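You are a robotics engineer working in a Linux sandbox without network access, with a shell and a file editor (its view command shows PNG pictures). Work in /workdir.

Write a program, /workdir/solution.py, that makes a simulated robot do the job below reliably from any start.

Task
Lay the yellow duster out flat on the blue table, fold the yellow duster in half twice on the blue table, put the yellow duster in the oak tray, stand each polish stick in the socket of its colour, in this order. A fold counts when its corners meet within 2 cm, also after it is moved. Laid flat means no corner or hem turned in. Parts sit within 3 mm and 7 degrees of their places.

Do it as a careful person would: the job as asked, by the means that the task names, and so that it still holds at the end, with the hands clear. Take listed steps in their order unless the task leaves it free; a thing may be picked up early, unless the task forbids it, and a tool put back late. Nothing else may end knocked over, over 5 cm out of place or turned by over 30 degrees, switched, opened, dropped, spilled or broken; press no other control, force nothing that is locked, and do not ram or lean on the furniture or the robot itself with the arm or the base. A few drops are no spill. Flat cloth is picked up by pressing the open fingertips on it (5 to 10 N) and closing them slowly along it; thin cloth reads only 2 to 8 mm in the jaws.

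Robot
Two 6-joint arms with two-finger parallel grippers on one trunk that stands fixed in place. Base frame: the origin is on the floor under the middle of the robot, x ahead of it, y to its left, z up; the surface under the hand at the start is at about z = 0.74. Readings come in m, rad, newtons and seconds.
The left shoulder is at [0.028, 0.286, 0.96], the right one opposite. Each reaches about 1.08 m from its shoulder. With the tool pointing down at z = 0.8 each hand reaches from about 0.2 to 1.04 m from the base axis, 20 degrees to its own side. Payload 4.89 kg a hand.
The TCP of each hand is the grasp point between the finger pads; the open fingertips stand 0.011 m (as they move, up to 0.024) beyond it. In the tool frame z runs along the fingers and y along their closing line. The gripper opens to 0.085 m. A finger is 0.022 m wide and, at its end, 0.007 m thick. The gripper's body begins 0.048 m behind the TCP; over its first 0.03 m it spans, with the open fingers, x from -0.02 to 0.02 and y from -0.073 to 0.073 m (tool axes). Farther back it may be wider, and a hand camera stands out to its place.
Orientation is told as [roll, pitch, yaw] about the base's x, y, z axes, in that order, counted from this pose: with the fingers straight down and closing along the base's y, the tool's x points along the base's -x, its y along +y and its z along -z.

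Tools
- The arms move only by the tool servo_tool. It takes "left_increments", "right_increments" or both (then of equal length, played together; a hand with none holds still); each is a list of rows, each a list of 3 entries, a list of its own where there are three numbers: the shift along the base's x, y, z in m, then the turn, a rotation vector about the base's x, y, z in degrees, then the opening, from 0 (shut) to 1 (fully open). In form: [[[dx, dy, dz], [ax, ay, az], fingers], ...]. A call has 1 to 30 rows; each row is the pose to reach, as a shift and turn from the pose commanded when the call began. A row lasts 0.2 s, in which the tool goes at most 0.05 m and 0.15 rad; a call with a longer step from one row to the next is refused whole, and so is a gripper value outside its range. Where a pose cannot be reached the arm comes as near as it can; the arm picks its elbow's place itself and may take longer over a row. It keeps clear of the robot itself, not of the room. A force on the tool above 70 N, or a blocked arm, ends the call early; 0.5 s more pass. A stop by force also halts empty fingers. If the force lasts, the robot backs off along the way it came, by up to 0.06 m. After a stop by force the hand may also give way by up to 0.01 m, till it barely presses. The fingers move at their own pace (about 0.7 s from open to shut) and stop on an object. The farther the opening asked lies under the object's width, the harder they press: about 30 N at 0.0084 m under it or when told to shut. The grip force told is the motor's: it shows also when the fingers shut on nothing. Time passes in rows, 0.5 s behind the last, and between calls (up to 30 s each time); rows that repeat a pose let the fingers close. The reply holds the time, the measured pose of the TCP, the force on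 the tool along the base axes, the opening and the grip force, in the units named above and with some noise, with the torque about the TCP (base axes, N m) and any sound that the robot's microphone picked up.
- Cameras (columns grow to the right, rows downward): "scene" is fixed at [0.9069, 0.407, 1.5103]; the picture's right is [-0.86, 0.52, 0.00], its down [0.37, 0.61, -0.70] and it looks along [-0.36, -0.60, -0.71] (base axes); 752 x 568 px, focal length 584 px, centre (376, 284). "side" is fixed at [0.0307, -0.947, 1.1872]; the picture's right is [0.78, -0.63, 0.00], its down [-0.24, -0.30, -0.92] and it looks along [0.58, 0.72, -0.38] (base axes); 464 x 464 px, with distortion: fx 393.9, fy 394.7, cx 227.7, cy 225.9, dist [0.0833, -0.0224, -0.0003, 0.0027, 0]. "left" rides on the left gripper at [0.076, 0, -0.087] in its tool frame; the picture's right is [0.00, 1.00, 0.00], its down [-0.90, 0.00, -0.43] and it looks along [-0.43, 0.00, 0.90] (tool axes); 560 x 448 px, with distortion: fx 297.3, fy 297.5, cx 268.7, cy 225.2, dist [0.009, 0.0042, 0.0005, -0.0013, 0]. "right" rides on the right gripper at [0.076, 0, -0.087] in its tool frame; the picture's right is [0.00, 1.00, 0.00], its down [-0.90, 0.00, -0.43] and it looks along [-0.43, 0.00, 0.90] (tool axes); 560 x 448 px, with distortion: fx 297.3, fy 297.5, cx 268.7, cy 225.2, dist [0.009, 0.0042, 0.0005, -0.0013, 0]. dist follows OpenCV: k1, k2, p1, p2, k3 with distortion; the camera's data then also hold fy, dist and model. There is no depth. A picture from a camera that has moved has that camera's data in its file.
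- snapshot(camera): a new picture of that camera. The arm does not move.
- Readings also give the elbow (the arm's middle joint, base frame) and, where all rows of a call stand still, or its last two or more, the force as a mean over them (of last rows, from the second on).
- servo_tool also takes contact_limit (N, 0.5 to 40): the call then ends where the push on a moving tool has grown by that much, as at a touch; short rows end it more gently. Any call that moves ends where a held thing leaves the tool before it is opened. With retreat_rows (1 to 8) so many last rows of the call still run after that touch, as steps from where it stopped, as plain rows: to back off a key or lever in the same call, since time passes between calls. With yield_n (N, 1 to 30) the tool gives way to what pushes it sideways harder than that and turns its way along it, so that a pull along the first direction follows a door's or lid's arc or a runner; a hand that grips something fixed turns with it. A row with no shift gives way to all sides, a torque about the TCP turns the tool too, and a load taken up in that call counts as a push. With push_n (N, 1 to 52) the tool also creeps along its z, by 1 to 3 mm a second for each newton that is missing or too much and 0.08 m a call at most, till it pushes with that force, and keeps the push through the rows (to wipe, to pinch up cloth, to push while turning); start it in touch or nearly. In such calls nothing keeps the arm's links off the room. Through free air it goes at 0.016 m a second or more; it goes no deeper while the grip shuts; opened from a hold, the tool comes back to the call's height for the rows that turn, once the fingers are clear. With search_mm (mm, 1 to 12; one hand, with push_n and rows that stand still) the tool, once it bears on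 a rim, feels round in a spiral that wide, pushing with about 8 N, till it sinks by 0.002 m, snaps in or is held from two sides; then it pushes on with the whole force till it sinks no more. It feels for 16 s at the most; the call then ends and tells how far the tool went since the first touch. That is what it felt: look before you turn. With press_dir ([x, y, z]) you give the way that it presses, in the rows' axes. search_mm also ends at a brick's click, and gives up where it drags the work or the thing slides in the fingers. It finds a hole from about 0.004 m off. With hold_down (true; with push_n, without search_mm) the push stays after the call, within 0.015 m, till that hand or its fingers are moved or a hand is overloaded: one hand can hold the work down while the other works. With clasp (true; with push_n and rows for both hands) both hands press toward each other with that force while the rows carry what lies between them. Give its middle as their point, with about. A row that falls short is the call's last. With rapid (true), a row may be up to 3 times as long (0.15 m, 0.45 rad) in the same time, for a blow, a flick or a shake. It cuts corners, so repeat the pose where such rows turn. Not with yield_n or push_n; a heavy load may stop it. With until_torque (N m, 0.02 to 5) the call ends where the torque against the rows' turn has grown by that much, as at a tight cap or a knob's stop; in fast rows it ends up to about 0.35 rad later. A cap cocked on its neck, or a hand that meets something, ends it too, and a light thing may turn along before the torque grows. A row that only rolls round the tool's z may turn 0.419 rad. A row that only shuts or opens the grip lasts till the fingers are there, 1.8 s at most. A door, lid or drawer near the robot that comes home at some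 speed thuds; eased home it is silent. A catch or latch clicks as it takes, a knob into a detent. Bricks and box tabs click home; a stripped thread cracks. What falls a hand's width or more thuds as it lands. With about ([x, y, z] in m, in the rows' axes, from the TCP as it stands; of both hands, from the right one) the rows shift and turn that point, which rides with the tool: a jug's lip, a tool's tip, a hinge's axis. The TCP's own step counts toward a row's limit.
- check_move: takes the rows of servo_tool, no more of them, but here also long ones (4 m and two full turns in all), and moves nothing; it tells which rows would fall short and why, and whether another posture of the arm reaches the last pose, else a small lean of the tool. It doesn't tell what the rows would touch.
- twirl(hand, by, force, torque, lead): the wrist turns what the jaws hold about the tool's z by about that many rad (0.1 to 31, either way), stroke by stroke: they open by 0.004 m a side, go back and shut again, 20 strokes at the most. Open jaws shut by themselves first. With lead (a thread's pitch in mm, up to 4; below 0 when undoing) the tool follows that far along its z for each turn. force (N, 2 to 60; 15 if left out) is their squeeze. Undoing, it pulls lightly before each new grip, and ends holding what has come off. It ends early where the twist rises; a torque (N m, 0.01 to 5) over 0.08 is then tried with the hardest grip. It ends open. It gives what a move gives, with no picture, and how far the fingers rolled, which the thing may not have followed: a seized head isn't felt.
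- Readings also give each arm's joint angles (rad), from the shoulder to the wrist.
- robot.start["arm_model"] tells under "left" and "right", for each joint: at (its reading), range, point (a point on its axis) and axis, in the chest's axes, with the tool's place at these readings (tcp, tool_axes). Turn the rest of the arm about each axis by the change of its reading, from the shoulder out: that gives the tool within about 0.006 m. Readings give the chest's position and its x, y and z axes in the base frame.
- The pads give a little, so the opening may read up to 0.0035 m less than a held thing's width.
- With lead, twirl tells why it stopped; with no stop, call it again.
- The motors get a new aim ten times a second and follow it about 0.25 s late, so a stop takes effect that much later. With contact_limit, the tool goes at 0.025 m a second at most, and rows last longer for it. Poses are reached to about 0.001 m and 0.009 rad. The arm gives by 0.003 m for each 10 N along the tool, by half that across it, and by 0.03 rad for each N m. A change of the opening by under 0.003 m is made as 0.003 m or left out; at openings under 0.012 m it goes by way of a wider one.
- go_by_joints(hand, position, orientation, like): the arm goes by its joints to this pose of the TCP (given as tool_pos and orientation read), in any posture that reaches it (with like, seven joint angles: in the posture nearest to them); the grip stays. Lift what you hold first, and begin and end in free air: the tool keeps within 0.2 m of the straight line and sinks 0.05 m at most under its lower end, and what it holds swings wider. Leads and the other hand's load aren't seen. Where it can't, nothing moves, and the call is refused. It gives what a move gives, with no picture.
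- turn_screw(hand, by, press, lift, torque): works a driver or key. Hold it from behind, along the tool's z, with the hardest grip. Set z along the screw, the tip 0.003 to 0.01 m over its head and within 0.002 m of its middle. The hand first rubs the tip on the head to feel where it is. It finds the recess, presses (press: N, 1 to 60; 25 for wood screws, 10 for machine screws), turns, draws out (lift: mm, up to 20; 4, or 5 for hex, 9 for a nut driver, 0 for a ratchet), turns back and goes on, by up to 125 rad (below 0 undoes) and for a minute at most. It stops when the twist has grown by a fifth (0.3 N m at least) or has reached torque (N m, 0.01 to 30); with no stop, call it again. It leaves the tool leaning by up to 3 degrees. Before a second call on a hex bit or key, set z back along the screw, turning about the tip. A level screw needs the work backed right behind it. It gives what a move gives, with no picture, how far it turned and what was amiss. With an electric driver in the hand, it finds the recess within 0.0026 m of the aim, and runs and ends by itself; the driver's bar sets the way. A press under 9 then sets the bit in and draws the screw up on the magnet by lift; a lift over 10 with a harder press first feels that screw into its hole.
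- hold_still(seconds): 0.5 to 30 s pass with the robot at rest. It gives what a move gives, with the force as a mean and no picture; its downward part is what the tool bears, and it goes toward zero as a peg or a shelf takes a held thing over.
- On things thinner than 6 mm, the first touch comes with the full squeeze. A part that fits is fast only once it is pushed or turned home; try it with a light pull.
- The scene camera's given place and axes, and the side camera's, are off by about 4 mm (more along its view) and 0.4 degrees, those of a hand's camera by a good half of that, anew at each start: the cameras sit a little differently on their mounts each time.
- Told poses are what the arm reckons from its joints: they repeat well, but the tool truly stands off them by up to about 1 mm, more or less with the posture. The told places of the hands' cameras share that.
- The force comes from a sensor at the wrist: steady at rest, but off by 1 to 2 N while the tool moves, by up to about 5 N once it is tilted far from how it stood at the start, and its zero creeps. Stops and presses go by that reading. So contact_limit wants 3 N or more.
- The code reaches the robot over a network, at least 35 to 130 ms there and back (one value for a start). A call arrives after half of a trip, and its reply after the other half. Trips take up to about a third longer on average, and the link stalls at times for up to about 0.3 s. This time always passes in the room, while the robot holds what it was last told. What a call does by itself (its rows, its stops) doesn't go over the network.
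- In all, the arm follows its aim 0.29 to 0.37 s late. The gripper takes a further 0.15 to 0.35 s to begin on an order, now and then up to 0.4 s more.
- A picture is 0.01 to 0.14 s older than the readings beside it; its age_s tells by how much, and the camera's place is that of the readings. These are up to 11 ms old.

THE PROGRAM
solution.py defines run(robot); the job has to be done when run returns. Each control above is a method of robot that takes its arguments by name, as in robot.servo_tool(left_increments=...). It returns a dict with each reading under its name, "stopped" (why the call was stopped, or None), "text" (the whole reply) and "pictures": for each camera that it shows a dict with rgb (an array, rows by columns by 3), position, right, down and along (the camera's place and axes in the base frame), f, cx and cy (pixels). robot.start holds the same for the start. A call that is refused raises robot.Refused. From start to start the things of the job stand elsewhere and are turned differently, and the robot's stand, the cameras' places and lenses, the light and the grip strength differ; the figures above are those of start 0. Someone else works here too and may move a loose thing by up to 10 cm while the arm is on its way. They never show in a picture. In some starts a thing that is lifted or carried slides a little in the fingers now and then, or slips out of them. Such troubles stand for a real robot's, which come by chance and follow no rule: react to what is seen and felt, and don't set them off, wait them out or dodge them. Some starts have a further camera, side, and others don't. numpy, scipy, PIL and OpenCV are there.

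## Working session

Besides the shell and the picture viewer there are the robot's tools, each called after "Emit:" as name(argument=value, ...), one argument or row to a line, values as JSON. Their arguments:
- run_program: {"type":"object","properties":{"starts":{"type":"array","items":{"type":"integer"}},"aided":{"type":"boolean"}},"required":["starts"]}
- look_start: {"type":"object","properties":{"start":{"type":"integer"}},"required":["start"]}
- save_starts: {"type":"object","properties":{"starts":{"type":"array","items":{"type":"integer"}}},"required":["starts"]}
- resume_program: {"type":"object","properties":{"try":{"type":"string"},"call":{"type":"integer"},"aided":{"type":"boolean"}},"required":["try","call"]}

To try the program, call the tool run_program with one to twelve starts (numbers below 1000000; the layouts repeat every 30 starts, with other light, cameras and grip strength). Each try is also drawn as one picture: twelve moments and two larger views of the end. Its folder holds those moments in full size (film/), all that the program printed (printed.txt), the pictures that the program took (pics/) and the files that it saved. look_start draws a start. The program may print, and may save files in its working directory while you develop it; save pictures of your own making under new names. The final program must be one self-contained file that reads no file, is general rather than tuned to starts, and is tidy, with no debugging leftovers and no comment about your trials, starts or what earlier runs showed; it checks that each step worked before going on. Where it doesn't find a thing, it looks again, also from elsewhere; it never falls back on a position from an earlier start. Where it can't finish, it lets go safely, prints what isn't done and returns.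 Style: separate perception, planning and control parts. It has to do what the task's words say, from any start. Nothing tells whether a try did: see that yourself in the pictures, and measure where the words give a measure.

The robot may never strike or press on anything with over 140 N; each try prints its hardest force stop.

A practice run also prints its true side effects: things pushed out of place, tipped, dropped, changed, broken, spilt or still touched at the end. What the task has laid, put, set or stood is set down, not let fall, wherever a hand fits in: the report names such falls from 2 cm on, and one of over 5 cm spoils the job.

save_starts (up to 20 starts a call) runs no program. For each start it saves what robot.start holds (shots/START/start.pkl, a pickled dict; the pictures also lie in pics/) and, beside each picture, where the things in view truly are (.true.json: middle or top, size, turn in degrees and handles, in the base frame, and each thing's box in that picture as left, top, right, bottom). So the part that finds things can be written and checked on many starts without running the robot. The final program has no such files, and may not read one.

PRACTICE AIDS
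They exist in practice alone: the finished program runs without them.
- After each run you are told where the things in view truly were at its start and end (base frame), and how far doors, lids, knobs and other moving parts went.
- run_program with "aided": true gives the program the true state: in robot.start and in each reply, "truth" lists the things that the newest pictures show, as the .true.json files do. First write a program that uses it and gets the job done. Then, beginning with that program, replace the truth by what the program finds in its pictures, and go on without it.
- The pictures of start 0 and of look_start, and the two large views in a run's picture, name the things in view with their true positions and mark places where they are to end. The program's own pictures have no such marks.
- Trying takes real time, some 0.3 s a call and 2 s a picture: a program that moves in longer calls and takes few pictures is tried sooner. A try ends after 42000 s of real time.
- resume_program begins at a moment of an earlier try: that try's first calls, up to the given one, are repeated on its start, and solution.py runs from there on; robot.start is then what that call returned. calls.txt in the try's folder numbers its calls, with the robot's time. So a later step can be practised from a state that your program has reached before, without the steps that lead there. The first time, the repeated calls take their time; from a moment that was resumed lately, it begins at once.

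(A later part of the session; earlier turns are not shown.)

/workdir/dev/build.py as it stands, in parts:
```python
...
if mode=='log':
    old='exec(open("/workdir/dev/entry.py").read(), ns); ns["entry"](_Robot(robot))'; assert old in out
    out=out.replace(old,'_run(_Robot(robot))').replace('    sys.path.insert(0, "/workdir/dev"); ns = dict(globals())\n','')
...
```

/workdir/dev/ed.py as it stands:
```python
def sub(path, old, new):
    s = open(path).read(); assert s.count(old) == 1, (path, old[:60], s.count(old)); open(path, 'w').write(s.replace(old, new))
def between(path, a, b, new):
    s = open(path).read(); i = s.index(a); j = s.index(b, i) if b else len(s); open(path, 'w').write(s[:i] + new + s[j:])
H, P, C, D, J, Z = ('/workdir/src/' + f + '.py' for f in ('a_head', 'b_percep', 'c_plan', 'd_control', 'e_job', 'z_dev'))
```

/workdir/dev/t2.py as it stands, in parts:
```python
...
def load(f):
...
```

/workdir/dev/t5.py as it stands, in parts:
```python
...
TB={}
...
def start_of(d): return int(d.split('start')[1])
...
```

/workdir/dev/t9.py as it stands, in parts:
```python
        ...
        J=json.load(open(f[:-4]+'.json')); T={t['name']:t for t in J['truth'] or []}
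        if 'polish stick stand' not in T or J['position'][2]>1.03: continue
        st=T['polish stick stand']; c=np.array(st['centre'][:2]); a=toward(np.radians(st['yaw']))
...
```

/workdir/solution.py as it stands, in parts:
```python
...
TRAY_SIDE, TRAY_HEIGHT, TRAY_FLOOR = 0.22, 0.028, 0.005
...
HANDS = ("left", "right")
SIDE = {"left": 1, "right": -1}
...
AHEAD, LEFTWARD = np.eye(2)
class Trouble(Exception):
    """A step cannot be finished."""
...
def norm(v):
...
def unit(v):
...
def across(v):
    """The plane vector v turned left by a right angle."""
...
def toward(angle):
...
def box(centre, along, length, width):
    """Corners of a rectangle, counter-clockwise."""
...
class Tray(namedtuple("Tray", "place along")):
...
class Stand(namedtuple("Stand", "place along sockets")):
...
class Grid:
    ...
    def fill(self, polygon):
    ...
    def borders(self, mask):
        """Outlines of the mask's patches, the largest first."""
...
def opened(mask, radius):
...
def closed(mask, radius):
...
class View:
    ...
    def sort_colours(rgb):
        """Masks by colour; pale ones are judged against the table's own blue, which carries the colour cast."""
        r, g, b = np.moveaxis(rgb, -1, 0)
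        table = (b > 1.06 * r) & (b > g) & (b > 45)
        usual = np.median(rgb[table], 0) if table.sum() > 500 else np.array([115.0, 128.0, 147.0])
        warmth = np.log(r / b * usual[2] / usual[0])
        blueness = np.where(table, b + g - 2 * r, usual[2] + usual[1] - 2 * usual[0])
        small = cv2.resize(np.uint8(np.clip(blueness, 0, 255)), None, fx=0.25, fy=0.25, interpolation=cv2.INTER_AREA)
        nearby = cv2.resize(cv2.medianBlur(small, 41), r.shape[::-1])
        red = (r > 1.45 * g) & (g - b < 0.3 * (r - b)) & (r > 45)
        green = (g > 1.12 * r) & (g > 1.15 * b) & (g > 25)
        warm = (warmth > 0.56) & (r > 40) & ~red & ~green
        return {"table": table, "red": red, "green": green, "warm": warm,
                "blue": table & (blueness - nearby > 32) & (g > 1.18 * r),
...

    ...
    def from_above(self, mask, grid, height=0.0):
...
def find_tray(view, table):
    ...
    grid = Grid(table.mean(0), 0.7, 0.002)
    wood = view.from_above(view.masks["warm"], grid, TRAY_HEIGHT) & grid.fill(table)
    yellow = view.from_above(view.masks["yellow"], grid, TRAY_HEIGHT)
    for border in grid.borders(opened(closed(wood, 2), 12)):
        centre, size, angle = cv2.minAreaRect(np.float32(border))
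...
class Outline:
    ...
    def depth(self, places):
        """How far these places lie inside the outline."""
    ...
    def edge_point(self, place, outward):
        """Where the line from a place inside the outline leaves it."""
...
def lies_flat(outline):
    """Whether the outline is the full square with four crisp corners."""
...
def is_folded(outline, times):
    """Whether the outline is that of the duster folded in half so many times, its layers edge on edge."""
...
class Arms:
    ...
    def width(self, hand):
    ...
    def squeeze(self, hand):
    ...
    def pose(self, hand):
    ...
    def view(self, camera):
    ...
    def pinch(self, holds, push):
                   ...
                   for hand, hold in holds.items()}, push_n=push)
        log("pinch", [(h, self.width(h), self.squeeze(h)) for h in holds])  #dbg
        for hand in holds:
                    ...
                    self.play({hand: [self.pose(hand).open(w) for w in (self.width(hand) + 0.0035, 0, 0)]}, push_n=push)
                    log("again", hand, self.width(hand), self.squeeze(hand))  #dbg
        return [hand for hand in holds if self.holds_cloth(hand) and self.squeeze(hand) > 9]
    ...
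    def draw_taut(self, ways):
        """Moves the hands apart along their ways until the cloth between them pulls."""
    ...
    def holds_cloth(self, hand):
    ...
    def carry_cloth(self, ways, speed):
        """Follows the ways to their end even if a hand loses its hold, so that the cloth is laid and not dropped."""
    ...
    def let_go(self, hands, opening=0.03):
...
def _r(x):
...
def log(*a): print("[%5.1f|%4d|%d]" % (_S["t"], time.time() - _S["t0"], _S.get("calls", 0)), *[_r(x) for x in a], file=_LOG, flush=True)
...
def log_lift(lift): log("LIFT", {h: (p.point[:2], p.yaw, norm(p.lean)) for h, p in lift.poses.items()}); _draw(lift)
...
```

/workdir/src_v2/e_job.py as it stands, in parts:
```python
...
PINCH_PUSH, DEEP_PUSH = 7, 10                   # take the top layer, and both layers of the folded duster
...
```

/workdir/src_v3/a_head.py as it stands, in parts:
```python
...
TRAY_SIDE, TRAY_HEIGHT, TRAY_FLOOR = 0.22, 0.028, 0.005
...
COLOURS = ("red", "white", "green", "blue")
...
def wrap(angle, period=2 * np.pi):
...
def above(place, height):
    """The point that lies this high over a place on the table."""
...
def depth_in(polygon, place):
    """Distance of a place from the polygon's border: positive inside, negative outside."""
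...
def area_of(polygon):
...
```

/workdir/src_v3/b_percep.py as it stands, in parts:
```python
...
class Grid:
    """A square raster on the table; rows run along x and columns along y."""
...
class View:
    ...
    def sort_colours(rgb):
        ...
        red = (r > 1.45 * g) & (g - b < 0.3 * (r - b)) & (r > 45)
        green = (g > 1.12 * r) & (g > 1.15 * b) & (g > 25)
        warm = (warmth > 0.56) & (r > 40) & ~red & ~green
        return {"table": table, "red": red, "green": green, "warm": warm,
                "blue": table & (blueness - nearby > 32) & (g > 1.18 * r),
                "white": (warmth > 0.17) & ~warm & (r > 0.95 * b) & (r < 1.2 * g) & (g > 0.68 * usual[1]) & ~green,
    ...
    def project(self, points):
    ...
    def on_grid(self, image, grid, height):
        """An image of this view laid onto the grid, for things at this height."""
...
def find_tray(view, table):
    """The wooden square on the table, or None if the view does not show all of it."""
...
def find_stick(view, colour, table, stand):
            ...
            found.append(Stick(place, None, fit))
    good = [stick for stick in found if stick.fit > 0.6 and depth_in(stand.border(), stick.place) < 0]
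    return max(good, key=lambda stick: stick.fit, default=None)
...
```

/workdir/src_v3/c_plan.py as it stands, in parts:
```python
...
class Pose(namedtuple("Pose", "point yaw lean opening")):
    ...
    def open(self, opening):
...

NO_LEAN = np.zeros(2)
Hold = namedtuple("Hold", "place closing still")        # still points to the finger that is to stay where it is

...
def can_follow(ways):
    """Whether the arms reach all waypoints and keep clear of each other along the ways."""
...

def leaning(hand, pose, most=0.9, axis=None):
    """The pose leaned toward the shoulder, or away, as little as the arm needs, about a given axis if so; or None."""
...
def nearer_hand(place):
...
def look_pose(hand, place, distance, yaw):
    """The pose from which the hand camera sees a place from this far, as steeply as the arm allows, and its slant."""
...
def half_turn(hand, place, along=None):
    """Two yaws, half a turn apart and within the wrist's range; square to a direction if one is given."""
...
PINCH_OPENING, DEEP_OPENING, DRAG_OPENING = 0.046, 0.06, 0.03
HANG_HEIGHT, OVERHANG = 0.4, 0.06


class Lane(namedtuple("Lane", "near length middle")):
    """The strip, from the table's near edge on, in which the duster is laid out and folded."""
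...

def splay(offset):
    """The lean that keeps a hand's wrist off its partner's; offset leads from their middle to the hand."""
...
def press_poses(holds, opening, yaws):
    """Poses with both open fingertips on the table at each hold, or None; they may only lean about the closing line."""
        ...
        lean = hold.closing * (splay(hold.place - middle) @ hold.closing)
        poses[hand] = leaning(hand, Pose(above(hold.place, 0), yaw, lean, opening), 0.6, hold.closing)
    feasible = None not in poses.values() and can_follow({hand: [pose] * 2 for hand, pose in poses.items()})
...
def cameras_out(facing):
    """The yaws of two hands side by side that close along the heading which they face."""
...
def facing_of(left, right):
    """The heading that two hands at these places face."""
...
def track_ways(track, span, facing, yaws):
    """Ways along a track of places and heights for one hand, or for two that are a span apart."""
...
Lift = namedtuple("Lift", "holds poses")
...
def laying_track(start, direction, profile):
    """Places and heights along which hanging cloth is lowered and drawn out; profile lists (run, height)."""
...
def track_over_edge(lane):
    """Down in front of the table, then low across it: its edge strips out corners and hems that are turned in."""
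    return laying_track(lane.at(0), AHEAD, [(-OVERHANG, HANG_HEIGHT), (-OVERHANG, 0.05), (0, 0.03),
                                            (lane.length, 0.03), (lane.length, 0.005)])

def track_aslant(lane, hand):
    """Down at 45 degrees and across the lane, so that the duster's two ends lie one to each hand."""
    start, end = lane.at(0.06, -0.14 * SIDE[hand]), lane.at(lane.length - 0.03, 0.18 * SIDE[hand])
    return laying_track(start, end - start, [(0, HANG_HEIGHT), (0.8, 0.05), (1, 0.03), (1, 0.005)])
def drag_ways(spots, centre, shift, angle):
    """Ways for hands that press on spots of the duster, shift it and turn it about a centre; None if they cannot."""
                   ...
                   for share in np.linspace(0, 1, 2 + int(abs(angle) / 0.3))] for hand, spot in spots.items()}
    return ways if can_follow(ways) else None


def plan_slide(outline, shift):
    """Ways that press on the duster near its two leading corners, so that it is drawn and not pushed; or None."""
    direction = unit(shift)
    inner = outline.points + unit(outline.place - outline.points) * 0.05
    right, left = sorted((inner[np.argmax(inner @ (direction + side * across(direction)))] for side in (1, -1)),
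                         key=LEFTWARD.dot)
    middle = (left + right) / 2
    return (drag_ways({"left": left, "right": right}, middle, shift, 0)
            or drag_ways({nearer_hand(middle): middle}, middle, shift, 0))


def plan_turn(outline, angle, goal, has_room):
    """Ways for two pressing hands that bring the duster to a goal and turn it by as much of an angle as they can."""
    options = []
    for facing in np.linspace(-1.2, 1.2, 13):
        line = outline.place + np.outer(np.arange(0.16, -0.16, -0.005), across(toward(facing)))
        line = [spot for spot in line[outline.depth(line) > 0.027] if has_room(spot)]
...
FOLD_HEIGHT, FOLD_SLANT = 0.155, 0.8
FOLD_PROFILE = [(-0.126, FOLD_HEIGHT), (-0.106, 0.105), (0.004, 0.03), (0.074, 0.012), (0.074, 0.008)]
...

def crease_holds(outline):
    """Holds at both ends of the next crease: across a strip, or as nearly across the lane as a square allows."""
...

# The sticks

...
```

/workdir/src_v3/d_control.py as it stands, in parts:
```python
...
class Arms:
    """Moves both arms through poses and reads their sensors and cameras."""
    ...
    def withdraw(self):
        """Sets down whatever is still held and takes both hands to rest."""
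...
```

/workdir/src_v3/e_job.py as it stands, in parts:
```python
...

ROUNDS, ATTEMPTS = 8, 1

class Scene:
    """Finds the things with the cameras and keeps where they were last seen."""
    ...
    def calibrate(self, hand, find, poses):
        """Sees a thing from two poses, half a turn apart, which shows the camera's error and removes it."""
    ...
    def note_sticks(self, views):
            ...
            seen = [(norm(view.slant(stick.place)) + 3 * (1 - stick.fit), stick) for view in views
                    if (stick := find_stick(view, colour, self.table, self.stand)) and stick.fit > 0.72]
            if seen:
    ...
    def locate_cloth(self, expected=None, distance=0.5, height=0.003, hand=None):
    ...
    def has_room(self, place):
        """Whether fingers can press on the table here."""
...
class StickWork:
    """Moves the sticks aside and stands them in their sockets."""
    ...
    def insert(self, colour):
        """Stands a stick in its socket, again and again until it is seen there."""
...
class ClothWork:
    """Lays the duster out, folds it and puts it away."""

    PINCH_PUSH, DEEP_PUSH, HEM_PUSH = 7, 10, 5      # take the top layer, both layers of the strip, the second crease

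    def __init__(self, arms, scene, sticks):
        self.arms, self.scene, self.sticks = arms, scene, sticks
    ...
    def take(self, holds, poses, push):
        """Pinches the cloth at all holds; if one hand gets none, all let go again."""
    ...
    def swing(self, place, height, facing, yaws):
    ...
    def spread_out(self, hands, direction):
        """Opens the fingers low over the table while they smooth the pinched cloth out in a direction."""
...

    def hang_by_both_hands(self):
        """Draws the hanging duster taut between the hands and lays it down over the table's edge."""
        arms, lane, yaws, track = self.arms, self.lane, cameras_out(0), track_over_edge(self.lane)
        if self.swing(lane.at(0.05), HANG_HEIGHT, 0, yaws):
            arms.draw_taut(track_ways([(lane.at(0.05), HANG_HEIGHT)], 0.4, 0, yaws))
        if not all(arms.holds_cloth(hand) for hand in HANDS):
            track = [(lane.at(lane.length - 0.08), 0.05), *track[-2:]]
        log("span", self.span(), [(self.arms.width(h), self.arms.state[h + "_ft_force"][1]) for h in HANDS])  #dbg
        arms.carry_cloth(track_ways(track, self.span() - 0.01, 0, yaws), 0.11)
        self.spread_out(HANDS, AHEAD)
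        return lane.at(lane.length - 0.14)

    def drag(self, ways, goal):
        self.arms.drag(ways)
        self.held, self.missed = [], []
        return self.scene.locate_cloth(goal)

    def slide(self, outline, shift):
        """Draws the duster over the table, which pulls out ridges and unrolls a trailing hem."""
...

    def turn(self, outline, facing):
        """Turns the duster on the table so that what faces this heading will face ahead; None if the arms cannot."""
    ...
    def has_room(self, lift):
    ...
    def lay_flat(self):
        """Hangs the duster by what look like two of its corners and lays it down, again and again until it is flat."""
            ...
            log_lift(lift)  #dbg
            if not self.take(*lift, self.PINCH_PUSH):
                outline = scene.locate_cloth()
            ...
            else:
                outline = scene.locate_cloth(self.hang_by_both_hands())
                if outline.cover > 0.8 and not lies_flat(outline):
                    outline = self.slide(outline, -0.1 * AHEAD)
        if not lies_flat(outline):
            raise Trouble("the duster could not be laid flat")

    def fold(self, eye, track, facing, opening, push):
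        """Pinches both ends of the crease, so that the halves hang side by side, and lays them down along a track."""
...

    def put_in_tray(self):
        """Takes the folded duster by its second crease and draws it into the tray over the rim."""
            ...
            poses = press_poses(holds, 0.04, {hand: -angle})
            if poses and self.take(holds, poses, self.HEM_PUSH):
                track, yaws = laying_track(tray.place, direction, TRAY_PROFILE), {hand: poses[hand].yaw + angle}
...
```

View /workdir/runs/034_start2/film.png

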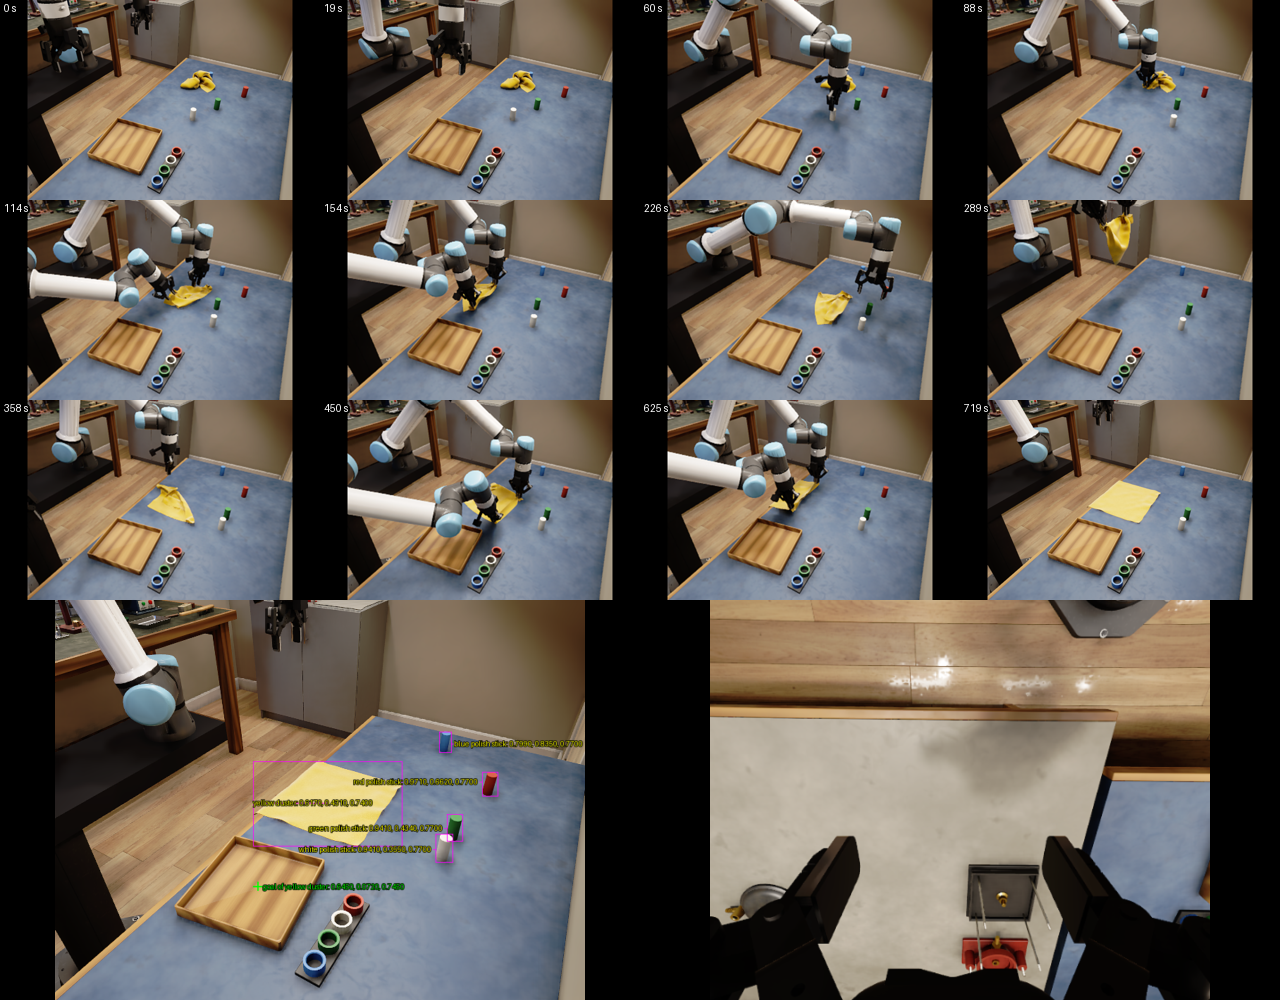

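```bash
cd /workdir && cat > /tmp/p1.py <<'E'
import sys; sys.path.insert(0,'/workdir/dev')
from ed import *
sub(P,'''    wood = view.from_above(view.masks["warm"], grid, TRAY_HEIGHT) & grid.fill(table)
    yellow = view.from_above(view.masks["yellow"], grid, TRAY_HEIGHT)
    for border in grid.borders(opened(closed(wood, 2), 12)):''',
'''    warm, pale, yellow = (view.from_above(view.masks[name], grid, TRAY_HEIGHT) & grid.fill(table)
                          for name in ("warm", "white", "yellow"))
    wood = closed(warm | opened(pale, 4), 3)            # in strong light its floor is nearly white
    for border in grid.borders(opened(wood, 12)):''')
sub(P,'red = (r > 1.45 * g) & (g - b < 0.3 * (r - b)) & (r > 45)','red = (r > 1.28 * g) & (g - b < 0.3 * (r - b)) & (r > 45)')
between(C,'class Lane(','def splay(','''class Lane(namedtuple("Lane", "near middle reach")):
    """The strip, from the table's near edge on, in which the duster is laid out and folded.

    reach tells how far into it both hands get.
    """

    LENGTH, HALF_WIDTH, SPAN = 0.45, 0.23, 0.26

    def at(self, run, offset=0.0):
        return np.array([self.near + run, self.middle + offset])

    @property
    def home(self):
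        """Where the duster is turned and folded."""
        return self.at(max(self.reach / 2, 0.185))

    def border(self, margin=0.0):
        return box(self.at(self.LENGTH / 2), AHEAD, self.LENGTH + 2 * margin, 2 * (self.HALF_WIDTH + margin))

    def for_span(self, span):
        """The lane shifted so that hands which are closer together need not reach farther."""
        slack = max(self.SPAN - span, 0) / 2 * (self.reach < self.LENGTH)
        return self._replace(middle=self.middle - np.clip(self.middle, -slack, slack))


def plan_lane(table, tray, stand):
    """The lane most nearly ahead of the robot that is free of the tray and the stand."""
    (near, right), (_, left) = table.min(0), table.max(0)
    taken = np.vstack([tray.border(), stand.border()])[:, 1]
    middles = [y for y in np.arange(right + Lane.HALF_WIDTH, left - Lane.HALF_WIDTH, 0.01)
               if not taken.min() - Lane.HALF_WIDTH < y < taken.max() + Lane.HALF_WIDTH]
    if not middles:
        raise Trouble("there is no room to lay the duster out")
    lane = Lane(near, min(middles, key=lambda y: abs(y - np.clip(0, right + 0.42, left - 0.42))), Lane.LENGTH)
    while lane.reach > 0.25 and not can_work(track_ways([(lane.at(lane.reach), 0)] * 2, Lane.SPAN, 0, cameras_out(0))):
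        lane = lane._replace(reach=lane.reach - 0.01)
    return lane


''')
sub(C,'''def leaning(hand, pose, most=0.9, axis=None):''','''def can_work(ways):
    """Whether the arms can follow ways on the table, where the hands must not lean far."""
    return can_follow(ways) and all(norm(pose.lean) < WORKING_LEAN + 0.02 for way in ways.values() for pose in way)


def leaning(hand, pose, most=0.9, axis=None):''')
sub(C,'NO_LEAN = np.zeros(2)\n','NO_LEAN, WORKING_LEAN = np.zeros(2), 0.6\n')
sub(C,'lean, opening), 0.6, hold.closing)','lean, opening), WORKING_LEAN, hold.closing)')
sub(C,'''(lane.length, 0.03), (lane.length, 0.005)])''','''(lane.reach, 0.03), (lane.reach, 0.005)])''')
sub(C,'lane.at(lane.length - 0.03, 0.18 * SIDE[hand])','lane.at(lane.reach - 0.03, 0.18 * SIDE[hand])')
sub(C,'''    return ways if can_follow(ways) else None


def plan_slide''','''    return ways if can_work(ways) else None


def plan_slide''')
between(C,'def plan_slide','def plan_turn','''def plan_slide(outline, shift):
    """Ways that press on the duster as near its two leading corners as they can, so that it is drawn; or None."""
    direction = unit(shift)
    inner = outline.points + unit(outline.place - outline.points) * 0.05
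    right, left = sorted((inner[np.argmax(inner @ (direction + side * across(direction)))] for side in (1, -1)),
                         key=LEFTWARD.dot)
    middle = (left + right) / 2
    for back in np.arange(0, 0.13, 0.03):
        spots = {"left": left - back * direction, "right": right - back * direction}
        if all(outline.depth(spot) > 0.01 for spot in spots.values()) and (ways := drag_ways(spots, middle, shift, 0)):
            return ways
    spot = inner[np.argmin(norm(inner - middle))]
    return drag_ways({nearer_hand(spot): spot}, spot, shift, 0)


''')
between(C,'def crease_holds','# The sticks','''Fold = namedtuple("Fold", "track facing opening push lead hem_side")


def crease_holds(outline, fold):
    """Holds at both ends of the next crease: across a strip, or as nearly across the lane as a square allows.

    The half that ends on top comes out longer, so the crease lies toward it by the fold's lead.
    Where the hems of the first fold lie on each other, the hold is farther in, so as to take both.
    """
    corners = np.array([corner.place for corner in outline.corners()])
    middles = (corners + np.roll(corners, -1, 0)) / 2
    lines = middles - np.roll(middles, 2, 0)
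    k = max((k for k in range(4) if norm(lines[k]) < 1.3 * norm(lines).min()), key=lambda k: lines[k][1])
    centre, closing = middles[k] - lines[k] / 2 + across(unit(lines[k])) * fold.lead, across(unit(lines[k]))
    outwards = {hand: unit(lines[k]) * SIDE[hand] for hand in HANDS}
    return {hand: Hold(outline.edge_point(centre, outward) - outward * (0.024 if outward @ fold.hem_side > 0 else 0.016),
                       closing, np.zeros(2)) for hand, outward in outwards.items()}


def first_fold(lane):
    """Laid aslant if both hands can then take the second crease."""
    for facing in (FOLD_SLANT, -FOLD_SLANT, 0.0):
        track = laying_track(lane.home, toward(facing), FOLD_PROFILE)
        second = facing - np.copysign(np.pi / 2, facing)
        holds = {hand: Hold(lane.home + across(toward(second)) * SIDE[hand] * 0.055, toward(second), None) for hand in HANDS}
        if (can_work(track_ways(track, Lane.SPAN, facing, cameras_out(facing)))
                and press_poses(holds, DEEP_OPENING, cameras_out(second))):
            break
    return Fold(track, facing, PINCH_OPENING, PINCH_PUSH, 0.005, np.zeros(2))


def second_fold(lane, first):
    """Laid over the table's edge, which presses the stiffer halves of the strip together."""
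    end = lane.home[0] - lane.near + 0.06
    track = laying_track(lane.at(0), AHEAD, [(0.05, 0.2), (-OVERHANG - 0.015, 0.2), (-OVERHANG - 0.015, 0.04), (0, 0.02),
                                             (end, 0.015), (end, 0.008)])
    return Fold(track, 0.0, DEEP_OPENING, DEEP_PUSH, 0.0075, -toward(first.facing))


''')
sub(C,'HANG_HEIGHT, OVERHANG = 0.4, 0.06\n','PINCH_PUSH, DEEP_PUSH, HEM_PUSH = 7, 10, 5          # take the top layer, both layers of the strip, the second crease\nHANG_HEIGHT, OVERHANG = 0.4, 0.06\n')
sub(J,'''    PINCH_PUSH, DEEP_PUSH, HEM_PUSH = 7, 10, 5      # take the top layer, both layers of the strip, the second crease

''','')
s=open(J).read().replace('self.PINCH_PUSH','PINCH_PUSH').replace('self.HEM_PUSH','HEM_PUSH'); open(J,'w').write(s)
between(J,'    def hang_by_both_hands','    def drag(self, ways, goal)','''    def hang_by_both_hands(self):
        """Draws the hanging duster taut between the hands and lays it down over the table's edge."""
        arms, yaws, aloft = self.arms, cameras_out(0), (self.lane.at(0.05), HANG_HEIGHT)
        if self.swing(*aloft, 0, yaws):
            arms.draw_taut(track_ways([aloft], 0.4, 0, yaws))
        span = self.span() - 0.01
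        lane = self.lane.for_span(span)
        track = track_over_edge(lane)
        if not all(arms.holds_cloth(hand) for hand in HANDS):
            track = [(lane.at(lane.reach - 0.08), 0.05), *track[-2:]]
        log("span", self.span(), [(self.arms.width(h), self.arms.state[h + "_ft_force"][1]) for h in HANDS])  #dbg
        arms.carry_cloth(track_ways(track, span, 0, yaws), 0.11)
        self.spread_out(HANDS, AHEAD)
        return lane.at(lane.reach - 0.14)

''')
sub(J,'''    def turn(self, outline, facing):''','''    def smooth(self, outline):
        """Draws the duster clear of the table's edge; a nearly flat one is drawn back, off the ridge left by the fingers."""
        nearly_flat = outline.cover > 0.75
        if (room := outline.points[:, 0].min() - self.lane.near) < (0.09 if nearly_flat else 0.01):
            outline = self.slide(outline, ((0.11 if nearly_flat else 0.06) - max(room, -0.02)) * AHEAD)
        if outline.cover > 0.8:
            room = outline.points[:, 0].min() - self.lane.near
            outline = self.slide(outline, -np.clip(room - 0.03, 0.02, 0.1) * AHEAD)
        return outline

    def turn(self, outline, facing):''')
sub(J,'''                outline = scene.locate_cloth(self.hang_by_both_hands())
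                if outline.cover > 0.8 and not lies_flat(outline):
                    outline = self.slide(outline, -0.1 * AHEAD)
''','''                outline = self.smooth(scene.locate_cloth(self.hang_by_both_hands()))
''')
between(J,'    def fold(self, eye','    def put_in_tray','''    def fold(self, eye, fold, one_hand=False):
        """Pinches the crease, so that the halves hang side by side, and lays them down along the fold's track."""
        for _ in range(4):
            outline = self.scene.locate_cloth(hand=eye)
            holds = crease_holds(outline, fold)
            lies = facing_of(holds["left"].place, holds["right"].place)
            poses = press_poses(holds, fold.opening, cameras_out(lies))
            if fold.hem_side.any() and (poses is None or one_hand):
                middle = (holds["left"].place + holds["right"].place) / 2
                holds = {nearer_hand(middle): holds["left"]._replace(place=middle)}
                poses = press_poses(holds, fold.opening, cameras_out(lies))
            log_lift(Lift(holds, poses or {}))  #dbg
            if poses is None or not self.has_room(Lift(holds, poses)):
                self.turn(outline, lies)
            elif self.take(holds, poses, fold.push):
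                span, yaws = self.span() * (len(holds) - 1), {hand: cameras_out(fold.facing)[hand] for hand in holds}
                self.swing(*fold.track[0], fold.facing, yaws)
                self.arms.carry_cloth(track_ways(fold.track[1:], span, fold.facing, yaws), 0.08)
                self.arms.let_go(list(holds))
                break
        return self.scene.locate_cloth(self.lane.home, 0.42, 0.006, eye)

    def fold_twice(self, one_hand=False):
        scene, cloth = self.scene, self.scene.cloth
        eye = nearer_hand(cloth.place)
        scene.calibrate(eye, scene.cloth_in, [look_pose(eye, cloth.place, 0.5, yaw)[0]
                                              for yaw in half_turn(eye, cloth.place, cloth.along)])
        first = first_fold(self.lane)
        return is_folded(self.fold(eye, first), 1) and is_folded(self.fold(eye, second_fold(self.lane, first), one_hand), 2)

''')
sub(D,'log("pinch", [(h, self.width(h), self.squeeze(h)) for h in holds])','log("pinch", [(h, round(self.width(h) * 1e3, 1), self.squeeze(h)) for h in holds])')
sub(D,'log("again", hand, self.width(hand), self.squeeze(hand))','log("again", hand, round(self.width(hand) * 1e3, 1), self.squeeze(hand))')
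sub(J,'ROUNDS, ATTEMPTS = 8, 1','ROUNDS, ATTEMPTS = 10, 3')
E
python3 /tmp/p1.py && python3 dev/build.py dev && grep -n "lane.length\|\.length" src/c_plan.py src/e_job.py; cat dev/seq.py; cat > dev/t13.py <<'E'
import sys; sys.path.insert(0,'/workdir/dev')
from t5 import *
from solution import _r
for n in range(30):
    tb=TB[n]; table=box(tb,AHEAD,.68,1.21); TT={}
    for f in glob.glob('shots/%d/pics/*.true.json'%n): TT.update({t['name']:t for t in json.load(open(f))['things']})
    tray=Tray(np.array(TT['oak tray']['centre'][:2]),toward(np.radians(TT['oak tray']['yaw']))); stand=Stand(tb+[-.01,-.29],LEFTWARD,{})
    lane=plan_lane(table,tray,stand); f=first_fold(lane); s=second_fold(lane,f)
    print(n,_r(lane),f.facing,int(can_work(track_ways(f.track,.26,f.facing,cameras_out(f.facing)))),int(can_work(track_ways(s.track,.11,0,cameras_out(0)))),int(can_follow(track_ways(track_over_edge(lane),.26,0,cameras_out(0)))),end=' | ')
E
python3 dev/t13.py
```

```text
1795 lines
import sys,re,glob
for d in sorted(glob.glob('runs/%s_start*'%sys.argv[1]),key=lambda d:int(d.split('start')[1])):
    out=[]; flat=False
    for l in open(d+'/log.txt'):
        if m:=re.search(r'true open ([\d.]+).*gaps \[(.*?)\]',l):
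            g=sorted(map(int,m[2].split(','))); o=float(m[1])
            out.append('%d'%(o*100) if not flat or o>.8 else 'g%d'%(g[1] if o>.42 else g[5]))
        elif 'LIFT' in l: out.append('B' if 'left' in l and 'right' in l else 'one')
        elif m:=re.search(r'\] span ([\d.]+)',l): out[-1]+='%d'%(float(m[1])*100)
        elif flat and (m:=re.search(r'\] pinch (.*)',l)): out.append('w'+'/'.join('%d'%(x[1]*1000) for x in eval(m[1])))
        elif '] slide' in l: out.append('s')
        elif '] turn' in l: out.append('t')
        elif 'STOP' in l: out.append('!'+('slip' if 'left the tool' in l else 'srch' if 'sank' in l or 'search' in l else 'STOP'))
        elif 'SHORT' in l: out.append('!short')
        elif m:=re.search(r'\[ *(\d+).*\] (FLAT|AGAIN|TRAY \w+|TROUBLE.*|DONE.*)',l): out.append(m[2]+'@'+m[1]); flat=m[2]=='FLAT'
        elif re.search(r'Error|Trouble:',l): out.append(l.strip()[:70])
    o=[x for i,x in enumerate(out) if i==0 or x!=out[i-1]]
    print(d.split('start')[1]+':',' '.join(o))
0 [0.358, -0.07, 0.45] 0.8 1 1 1 | 1 [0.308, 0.03, 0.45] 0.8 1 1 1 | 2 [0.508, 0.43, 0.29] 0.0 1 0 1 | 3 [0.308, 0.0, 0.45] 0.8 1 1 1 | 4 [0.358, 0.0, 0.45] 0.8 1 1 1 | 5 [0.408, 0.0, 0.45] 0.8 1 1 1 | 6 [0.408, -0.07, 0.45] 0.8 1 1 1 | 7 [0.358, -0.07, 0.45] 0.8 1 1 1 | 8 [0.358, -0.02, 0.45] 0.8 1 1 1 | 9 [0.358, 0.24, 0.45] 0.8 1 1 1 | 10 [0.508, 0.06, 0.45] 0.8 1 1 1 | 11 [0.408, 0.0, 0.45] 0.8 1 1 1 | 12 [0.358, 0.0, 0.45] 0.8 1 1 1 | 13 [0.408, -0.07, 0.45] 0.8 1 1 1 | 14 [0.458, -0.02, 0.45] 0.8 1 1 1 | 15 [0.358, 0.11, 0.45] 0.8 1 1 1 | 16 [0.508, -0.07, 0.45] 0.8 1 1 1 | 17 [0.358, 0.01, 0.45] 0.8 1 1 1 | 18 [0.458, 0.0, 0.45] 0.8 1 1 1 | 19 [0.358, 0.0, 0.45] 0.8 1 1 1 | 20 [0.308, 0.02, 0.45] 0.8 1 1 1 | 21 [0.358, 0.05, 0.45] 0.8 1 1 1 | 22 [0.408, -0.07, 0.45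] 0.8 1 1 1 | 23 [0.408, 0.03, 0.45] 0.8 1 1 1 | 24 [0.308, 0.0, 0.45] 0.8 1 1 1 | 25 [0.408, 0.0, 0.45] 0.8 1 1 1 | 26 [0.408, 0.02, 0.45] 0.8 1 1 1 | 27 [0.358, 0.0, 0.45] 0.8 1 1 1 | 28 [0.508, 0.0, 0.45] 0.8 1 1 1 | 29 [0.358, 0.04, 0.45] 0.8 1 1 1 | 
```

```bash
cd /workdir && cat > dev/t14.py <<'E'
# tray detection on all hand views in which the tray is wholly and steeply in view
import sys; sys.path.insert(0,'/workdir/dev')
from t5 import *
from multiprocessing import Pool
def one(f):
    J=json.load(open(f[:-4]+'.json')); T={t['name']:t for t in J['truth'] or []}
    if 'oak tray' not in T: return None
    t=T['oak tray']; tr=Tray(np.array(t['centre'][:2]),toward(np.radians(t['yaw'])))
    if norm(np.array(J['position'][:2])-tr.place)>.3: return None
    v=load(f); px=np.int32(v.project(np.array([above(p,.028) for p in tr.border(.01)])))
    if not all(0<=x<560 and 0<=y<448 and v.clear[y,x] for x,y in px): return None
    r=find_tray(v,box(TB[start_of(f.rsplit('/',1)[0])%30],AHEAD,.68,1.21))
    cl=T.get('yellow duster'); near=bool(cl and min(-depth_in(tr.border(),np.array(c[:2])) for c in cl['corners']+[cl['centre']])<.01)
    return f,r and norm(r.place-tr.place),near
fs=[f for r in sys.argv[1:] for f in glob.glob('runs/%s_start*/p*_[lr]*.png'%r)]
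R=[r for r in Pool(4).map(one,fs) if r]
print(len(R),'missed',[(f[5:],n) for f,e,n in R if e is None],'err',np.round(np.percentile([e for f,e,n in R if e],[50,90,100])*1e3,1))
E
python3 dev/t14.py 024 028 034; python3 dev/t9.py 024 034 | tail -6 | cut -c1-400; python3 dev/t10.py 028 034 | tail -8 | cut -c1-300;  python3 dev/t11.py runs/034_start16/p00{4,5,6,8}*.png | cut -c1-120
```

```text
59 missed [('024_start4/p004_right.png', False), ('024_start4/p006_right.png', False), ('024_start6/p006_right.png', False), ('028_start6/p006_right.png', False), ('028_start4/p004_right.png', False), ('028_start4/p006_right.png', False), ('034_start2/p006_left.png', False), ('034_start3/p006_right.png', False), ('034_start10/p028_right.png', False)] err [ 2.9  5.5 13.8]
runs/034_start13/p037_right.png blue False None
runs/034_start13/p044_right.png blue False None
runs/034_start27/p040_right.png blue False None
runs/034_start27/p047_right.png blue False None
[(('blue', False, False), 40), (('blue', False, None), 6), (('blue', True, True), 13), (('green', False, False), 48), (('green', True, True), 13), (('red', False, False), 23), (('red', True, True), 11), (('white', False, False), 45), (('white', True, True), 13)]
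{'red': [0.93, 0.95], 'white': [0.91, 0.97], 'green': [0.93, 0.97], 'blue': [0.8, 0.9]}
034_start0/p049_right.png white [[0.654, -0.575], [-0.018, -1.0], 0.694] 0.394
034_start0/p056_right.png white [[0.653, -0.519], [-0.04, 0.999], 0.811] 0.035
034_start10/p002_left.png red missed
034_start13/p002_left.png blue missed
034_start13/p056_right.png white [[0.737, -0.354], None, 0.692] 0.086
034_start27/p051_right.png white [[0.682, -0.204], None, 0.606] 0.091
034_start8/p044_right.png white [[0.691, -0.301], None, 0.74] 0.092
[(('blue', True), 285), (('green', True), 280), (('red', True), 238), (('white', np.False_), 5), (('white', True), 264)]
6/p004_right.png [[0.657, -0.496], [1.0, 0.0]] {'red': [[0.952, False]], 'white': [[0.704, False], [0.713, False], [0.80
6/p005_right.png None {'red': [[0.938, False]], 'white': [[0.973, False], [0.942, False], [0.906, False]], 'green': [[0.
6/p006_right.png None {'red': [[0.927, False]], 'white': [[0.969, False], [0.937, False], [0.893, False]], 'green': [[0.
6/p008_right.png None {'red': [[0.937, False]], 'white': [[0.975, False], [0.937, False], [0.901, False]], 'green': [[0.
```

```bash
cd /workdir && python3 dev/t11.py runs/024_start4/p004_right.png runs/028_start6/p006_right.png runs/034_start2/p006_left.png runs/034_start10/p028_right.png runs/034_start13/p037_right.png runs/034_start27/p040_right.png runs/034_start0/p049_right.png runs/034_start0/p056_right.png runs/034_start8/p044_right.png | cut -c1-100
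```

```text
4/p004_right.png None {'red': [[0.941, False]], 'white': [[0.827, False], [0.948, False], [0.88, Fal
6/p006_right.png None {'red': [[0.954, False]], 'white': [[0.874, False], [0.879, False], [0.931, Fa
t2/p006_left.png None {'red': [[0.95, False]], 'white': [[0.953, False], [0.959, False], [0.925, Fal
0/p028_right.png None {'red': [[0.892, False]], 'white': [[0.935, False], [0.934, False], [0.835, Fa
3/p037_right.png None {'red': [[0.973, False]], 'white': [[0.842, False], [0.822, False], [0.804, Fa
7/p040_right.png None {'red': [[0.963, False]], 'white': [[0.823, False], [0.808, False]], 'green': 
0/p049_right.png None {'red': [], 'white': [[0.782, False], [0.781, False], [0.763, False], [0.747, 
0/p056_right.png None {'red': [], 'white': [[0.701, False]], 'green': [[0.958, False]], 'blue': [[0.
8/p044_right.png None {'red': [[0.962, True]], 'white': [[0.965, False], [0.984, False], [0.963, Fal
```

View /workdir/v/b.png

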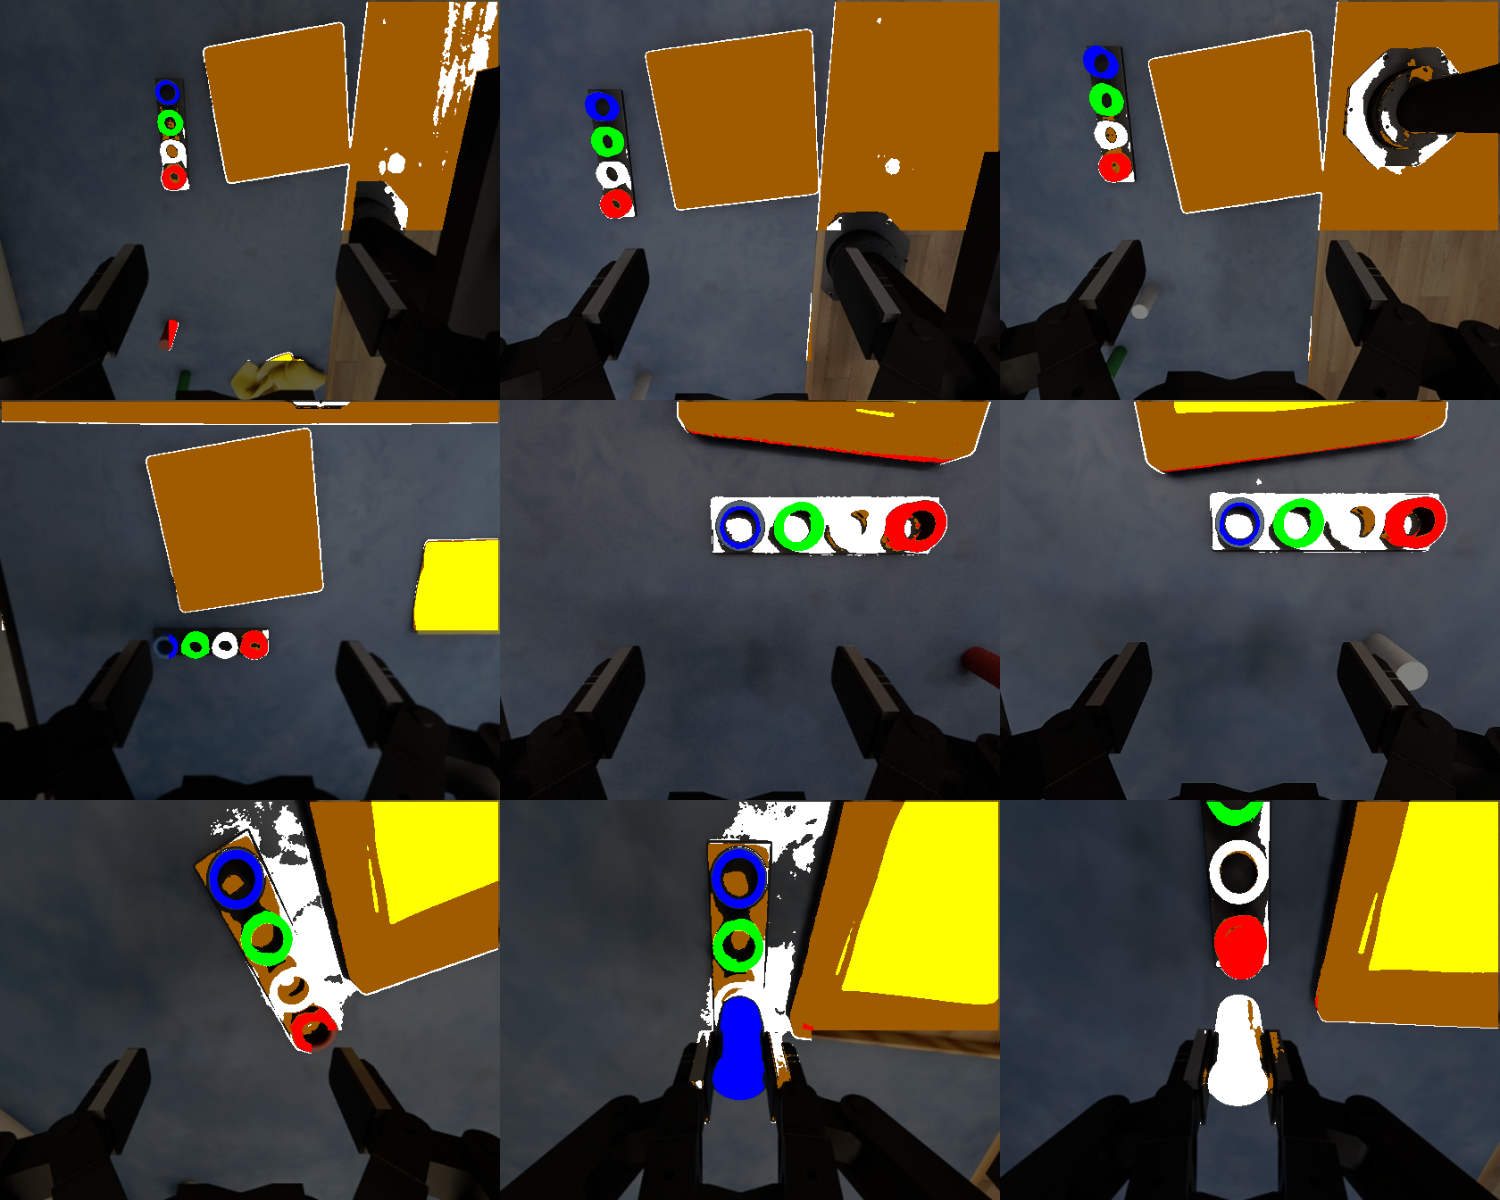

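```bash
cd /workdir && cat > /tmp/p2.py <<'E'
import sys; sys.path.insert(0,'/workdir/dev')
from ed import *
between(P,'def find_tray','RIM = ','''def find_tray(view, table):
    """The wooden square on the table, or None if the view does not show all of it."""
    grid = Grid(table.mean(0), 0.7, 0.002)
    warm, pale, yellow = (view.from_above(view.masks[name], grid, TRAY_HEIGHT) & grid.fill(table)
                          for name in ("warm", "white", "yellow"))
    for wood in (warm, warm | opened(pale, 4)):         # in strong light parts of it are nearly white
        for patch in filter(lambda border: area_of(border) > 0.04, grid.borders(closed(wood, 1))):
            for border in grid.borders(opened(grid.fill(patch), 18)):
                centre, size, angle = cv2.minAreaRect(np.float32(border))
                square = max(abs(np.array(size) - TRAY_SIDE)) < 0.018 and area_of(border) > 0.88 * size[0] * size[1]
                if square and yellow[grid.fill(border)].mean() < 0.7:
                    return Tray(np.array(centre, float), toward(wrap(np.radians(angle), np.pi / 2)))
    return None


''')
E
python3 /tmp/p2.py; python3 dev/build.py dev; python3 dev/t14.py 024 028 034; cat > dev/t15.py <<'E'
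# colours of the socket rims in steep close views, and of the table round them
import sys; sys.path.insert(0,'/workdir/dev')
from t5 import *
rows=[]
for d in [x for r in sys.argv[2:] for x in sorted(glob.glob('runs/%s_start*'%r))]:
    best=None
    for f in sorted(glob.glob(d+'/p*_[lr]*.png')):
        J=json.load(open(f[:-4]+'.json')); T={t['name']:t for t in J['truth'] or []}
        if 'polish stick stand' not in T or J['position'][2]>1.08: continue
        st=T['polish stick stand']; c=np.array(st['centre'][:2]); a=toward(np.radians(st['yaw'])); k=COLOURS.index(sys.argv[1]); p=c+a*(k-1.5)*.048
        if norm(np.array(J['position'][:2])-p)>.09: continue
        v=load(f); im=cv2.imread(f)[...,::-1].astype(float); g=Grid(p,.06,.001); r=norm(g.places-p)
        rgb=np.dstack([v.on_grid(im[...,i],g,.028) for i in range(3)]); sel=(abs(r-.0165)<.004)&v.from_above(v.clear,g,.028)
        if sel.sum()<200: continue
        px=rgb[sel]; px=px[px.sum(1)>np.percentile(px.sum(1),60)]; ring=np.median(px,0); tab=np.median(rgb[(r>.045)&v.from_above(v.masks['table'],g,.028)],0)
        key=ring[0]/ring[1] if sys.argv[1]!='red' else ring[1]/ring[0]
        if best is None or key>best[0]: best=(key,f[5:],np.int32(ring),np.int32(tab))
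    if best: print(round(best[0],2),*best[1:])
E
python3 dev/t15.py blue 024 034 | sort -r | head -8; python3 dev/t15.py green 024 034 | sort -r | head -3;python3 dev/t15.py red 024 034 | sort -r | head -3
```

```text
1796 lines
59 missed [] err [2.7 4.3 6. ]
0.95 024_start5/p061_right.png [ 85  90 105] [ 85  95 112]
0.88 034_start13/p060_right.png [102 115 155] [111 115 128]
0.87 034_start27/p040_right.png [188 217 248] [147 156 175]
0.87 034_start0/p041_right.png [157 181 208] [118 123 130]
0.84 024_start0/p005_right.png [112 134 161] [107 112 119]
0.83 034_start20/p045_right.png [170 204 244] [137 150 174]
0.82 034_start2/p005_left.png [148 180 217] [115 125 143]
0.82 034_start1/p044_right.png [143 173 209] [119 128 144]
0.83 034_start27/p047_right.png [180 217 164] [130 138 158]
0.83 034_start13/p044_right.png [149 179 135] [113 119 135]
0.83 034_start0/p041_right.png [156 189 127] [122 127 134]
0.72 034_start16/p006_right.png [214 153 140] [133 150 169]
0.7 024_start4/p028_right.png [190 133 118] [121 132 145]
0.69 034_start27/p005_right.png [253 174 156] [159 166 181]
```

```bash
cd /workdir && python3 - <<'E'
import sys; sys.path.insert(0,'/workdir/dev')
from ed import *
sub(P,'(g > 1.18 * r),','(g * usual[0] > 1.05 * r * usual[1]),')
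sub(P,'green = (g > 1.12 * r)','green = (g > 1.08 * r)')
import glob,re,numpy as np
F={}
for f in glob.glob('runs/0[23][48]_start*/log.txt'):
    for l in open(f):
        if m:=re.search(r'\] stick (\w+) (\[\[.*?\d\]) (\[\[.*|None)',l):
            s=eval(m[2]); F.setdefault(m[1],[]).append(s[2])
for c,v in F.items(): print(c,len(v),np.round(np.sort(v)[:6],2))
E
python3 dev/build.py dev; python3 dev/t9.py 024 034 | tail -4 | cut -c1-400; python3 dev/t10.py 028 034 | tail -9 | cut -c1-300
```

```text
white 79 [0.84 0.85 0.86 0.86 0.86 0.88]
green 101 [0.9  0.91 0.91 0.91 0.91 0.91]
blue 66 [0.88 0.93 0.93 0.94 0.94 0.95]
red 76 [0.92 0.92 0.92 0.93 0.94 0.94]
1796 lines
[(('blue', False, False), 46), (('blue', True, True), 13), (('green', False, False), 48), (('green', True, True), 13), (('red', False, False), 23), (('red', True, True), 11), (('white', False, False), 45), (('white', True, True), 13)]
{'red': [0.93, 0.95], 'white': [0.91, 0.97], 'green': [0.91, 0.97], 'blue': [0.83, 0.9]}
034_start0/p049_right.png white [[0.654, -0.575], [-0.018, -1.0], 0.694] 0.394
034_start0/p056_right.png white [[0.653, -0.519], [-0.04, 0.999], 0.811] 0.035
034_start10/p002_left.png red missed
034_start13/p002_left.png blue missed
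034_start13/p056_right.png white [[0.737, -0.354], None, 0.692] 0.086
034_start27/p051_right.png white [[0.682, -0.204], None, 0.606] 0.091
034_start8/p044_right.png white [[0.691, -0.301], None, 0.74] 0.092
[(('blue', True), 285), (('green', True), 280), (('red', True), 238), (('white', np.False_), 5), (('white', True), 264)]
```

```bash
cd /workdir && python3 - <<'E'
import sys; sys.path.insert(0,'/workdir/dev')
from ed import *
sub(P,'if stick.fit > 0.6 and depth_in','if stick.fit > 0.72 and depth_in')
sub(J,' and stick.fit > 0.72]',']')
sub('dev/seq.py',"'%d'%(x[1]*1000)","'%.1f'%x[1]")
sub('dev/seq.py',"        elif '] slide'","        elif flat and (m:=re.search(r'\\] again (\\w)\\w+ ([\\d.]+)',l)): out.append(m[1]+m[2])\n        elif '] slide'")
sub('dev/seq.py',"(FLAT|AGAIN|","(FLAT|AGAIN ?\\w*|")
E
cat > dev/entry.py <<'E'
def entry(robot):
    arms = Arms(robot); scene = Scene(arms); sticks = StickWork(arms, scene); cw = ClothWork(arms, scene, sticks)
    odd = int(os.getcwd().split('start')[1]) % 2
    try:
        for k in range(2):
            cw.lay_flat(); log("FLAT"); ok = cw.fold_twice((k + odd) % 2)
            if k == 0: log("AGAIN", ok)
        log("TRAY", ok and cw.put_in_tray())
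    except Trouble as t: log("TROUBLE", t)
    arms.withdraw()
E
python3 dev/build.py dev
```

```text
1796 lines
```

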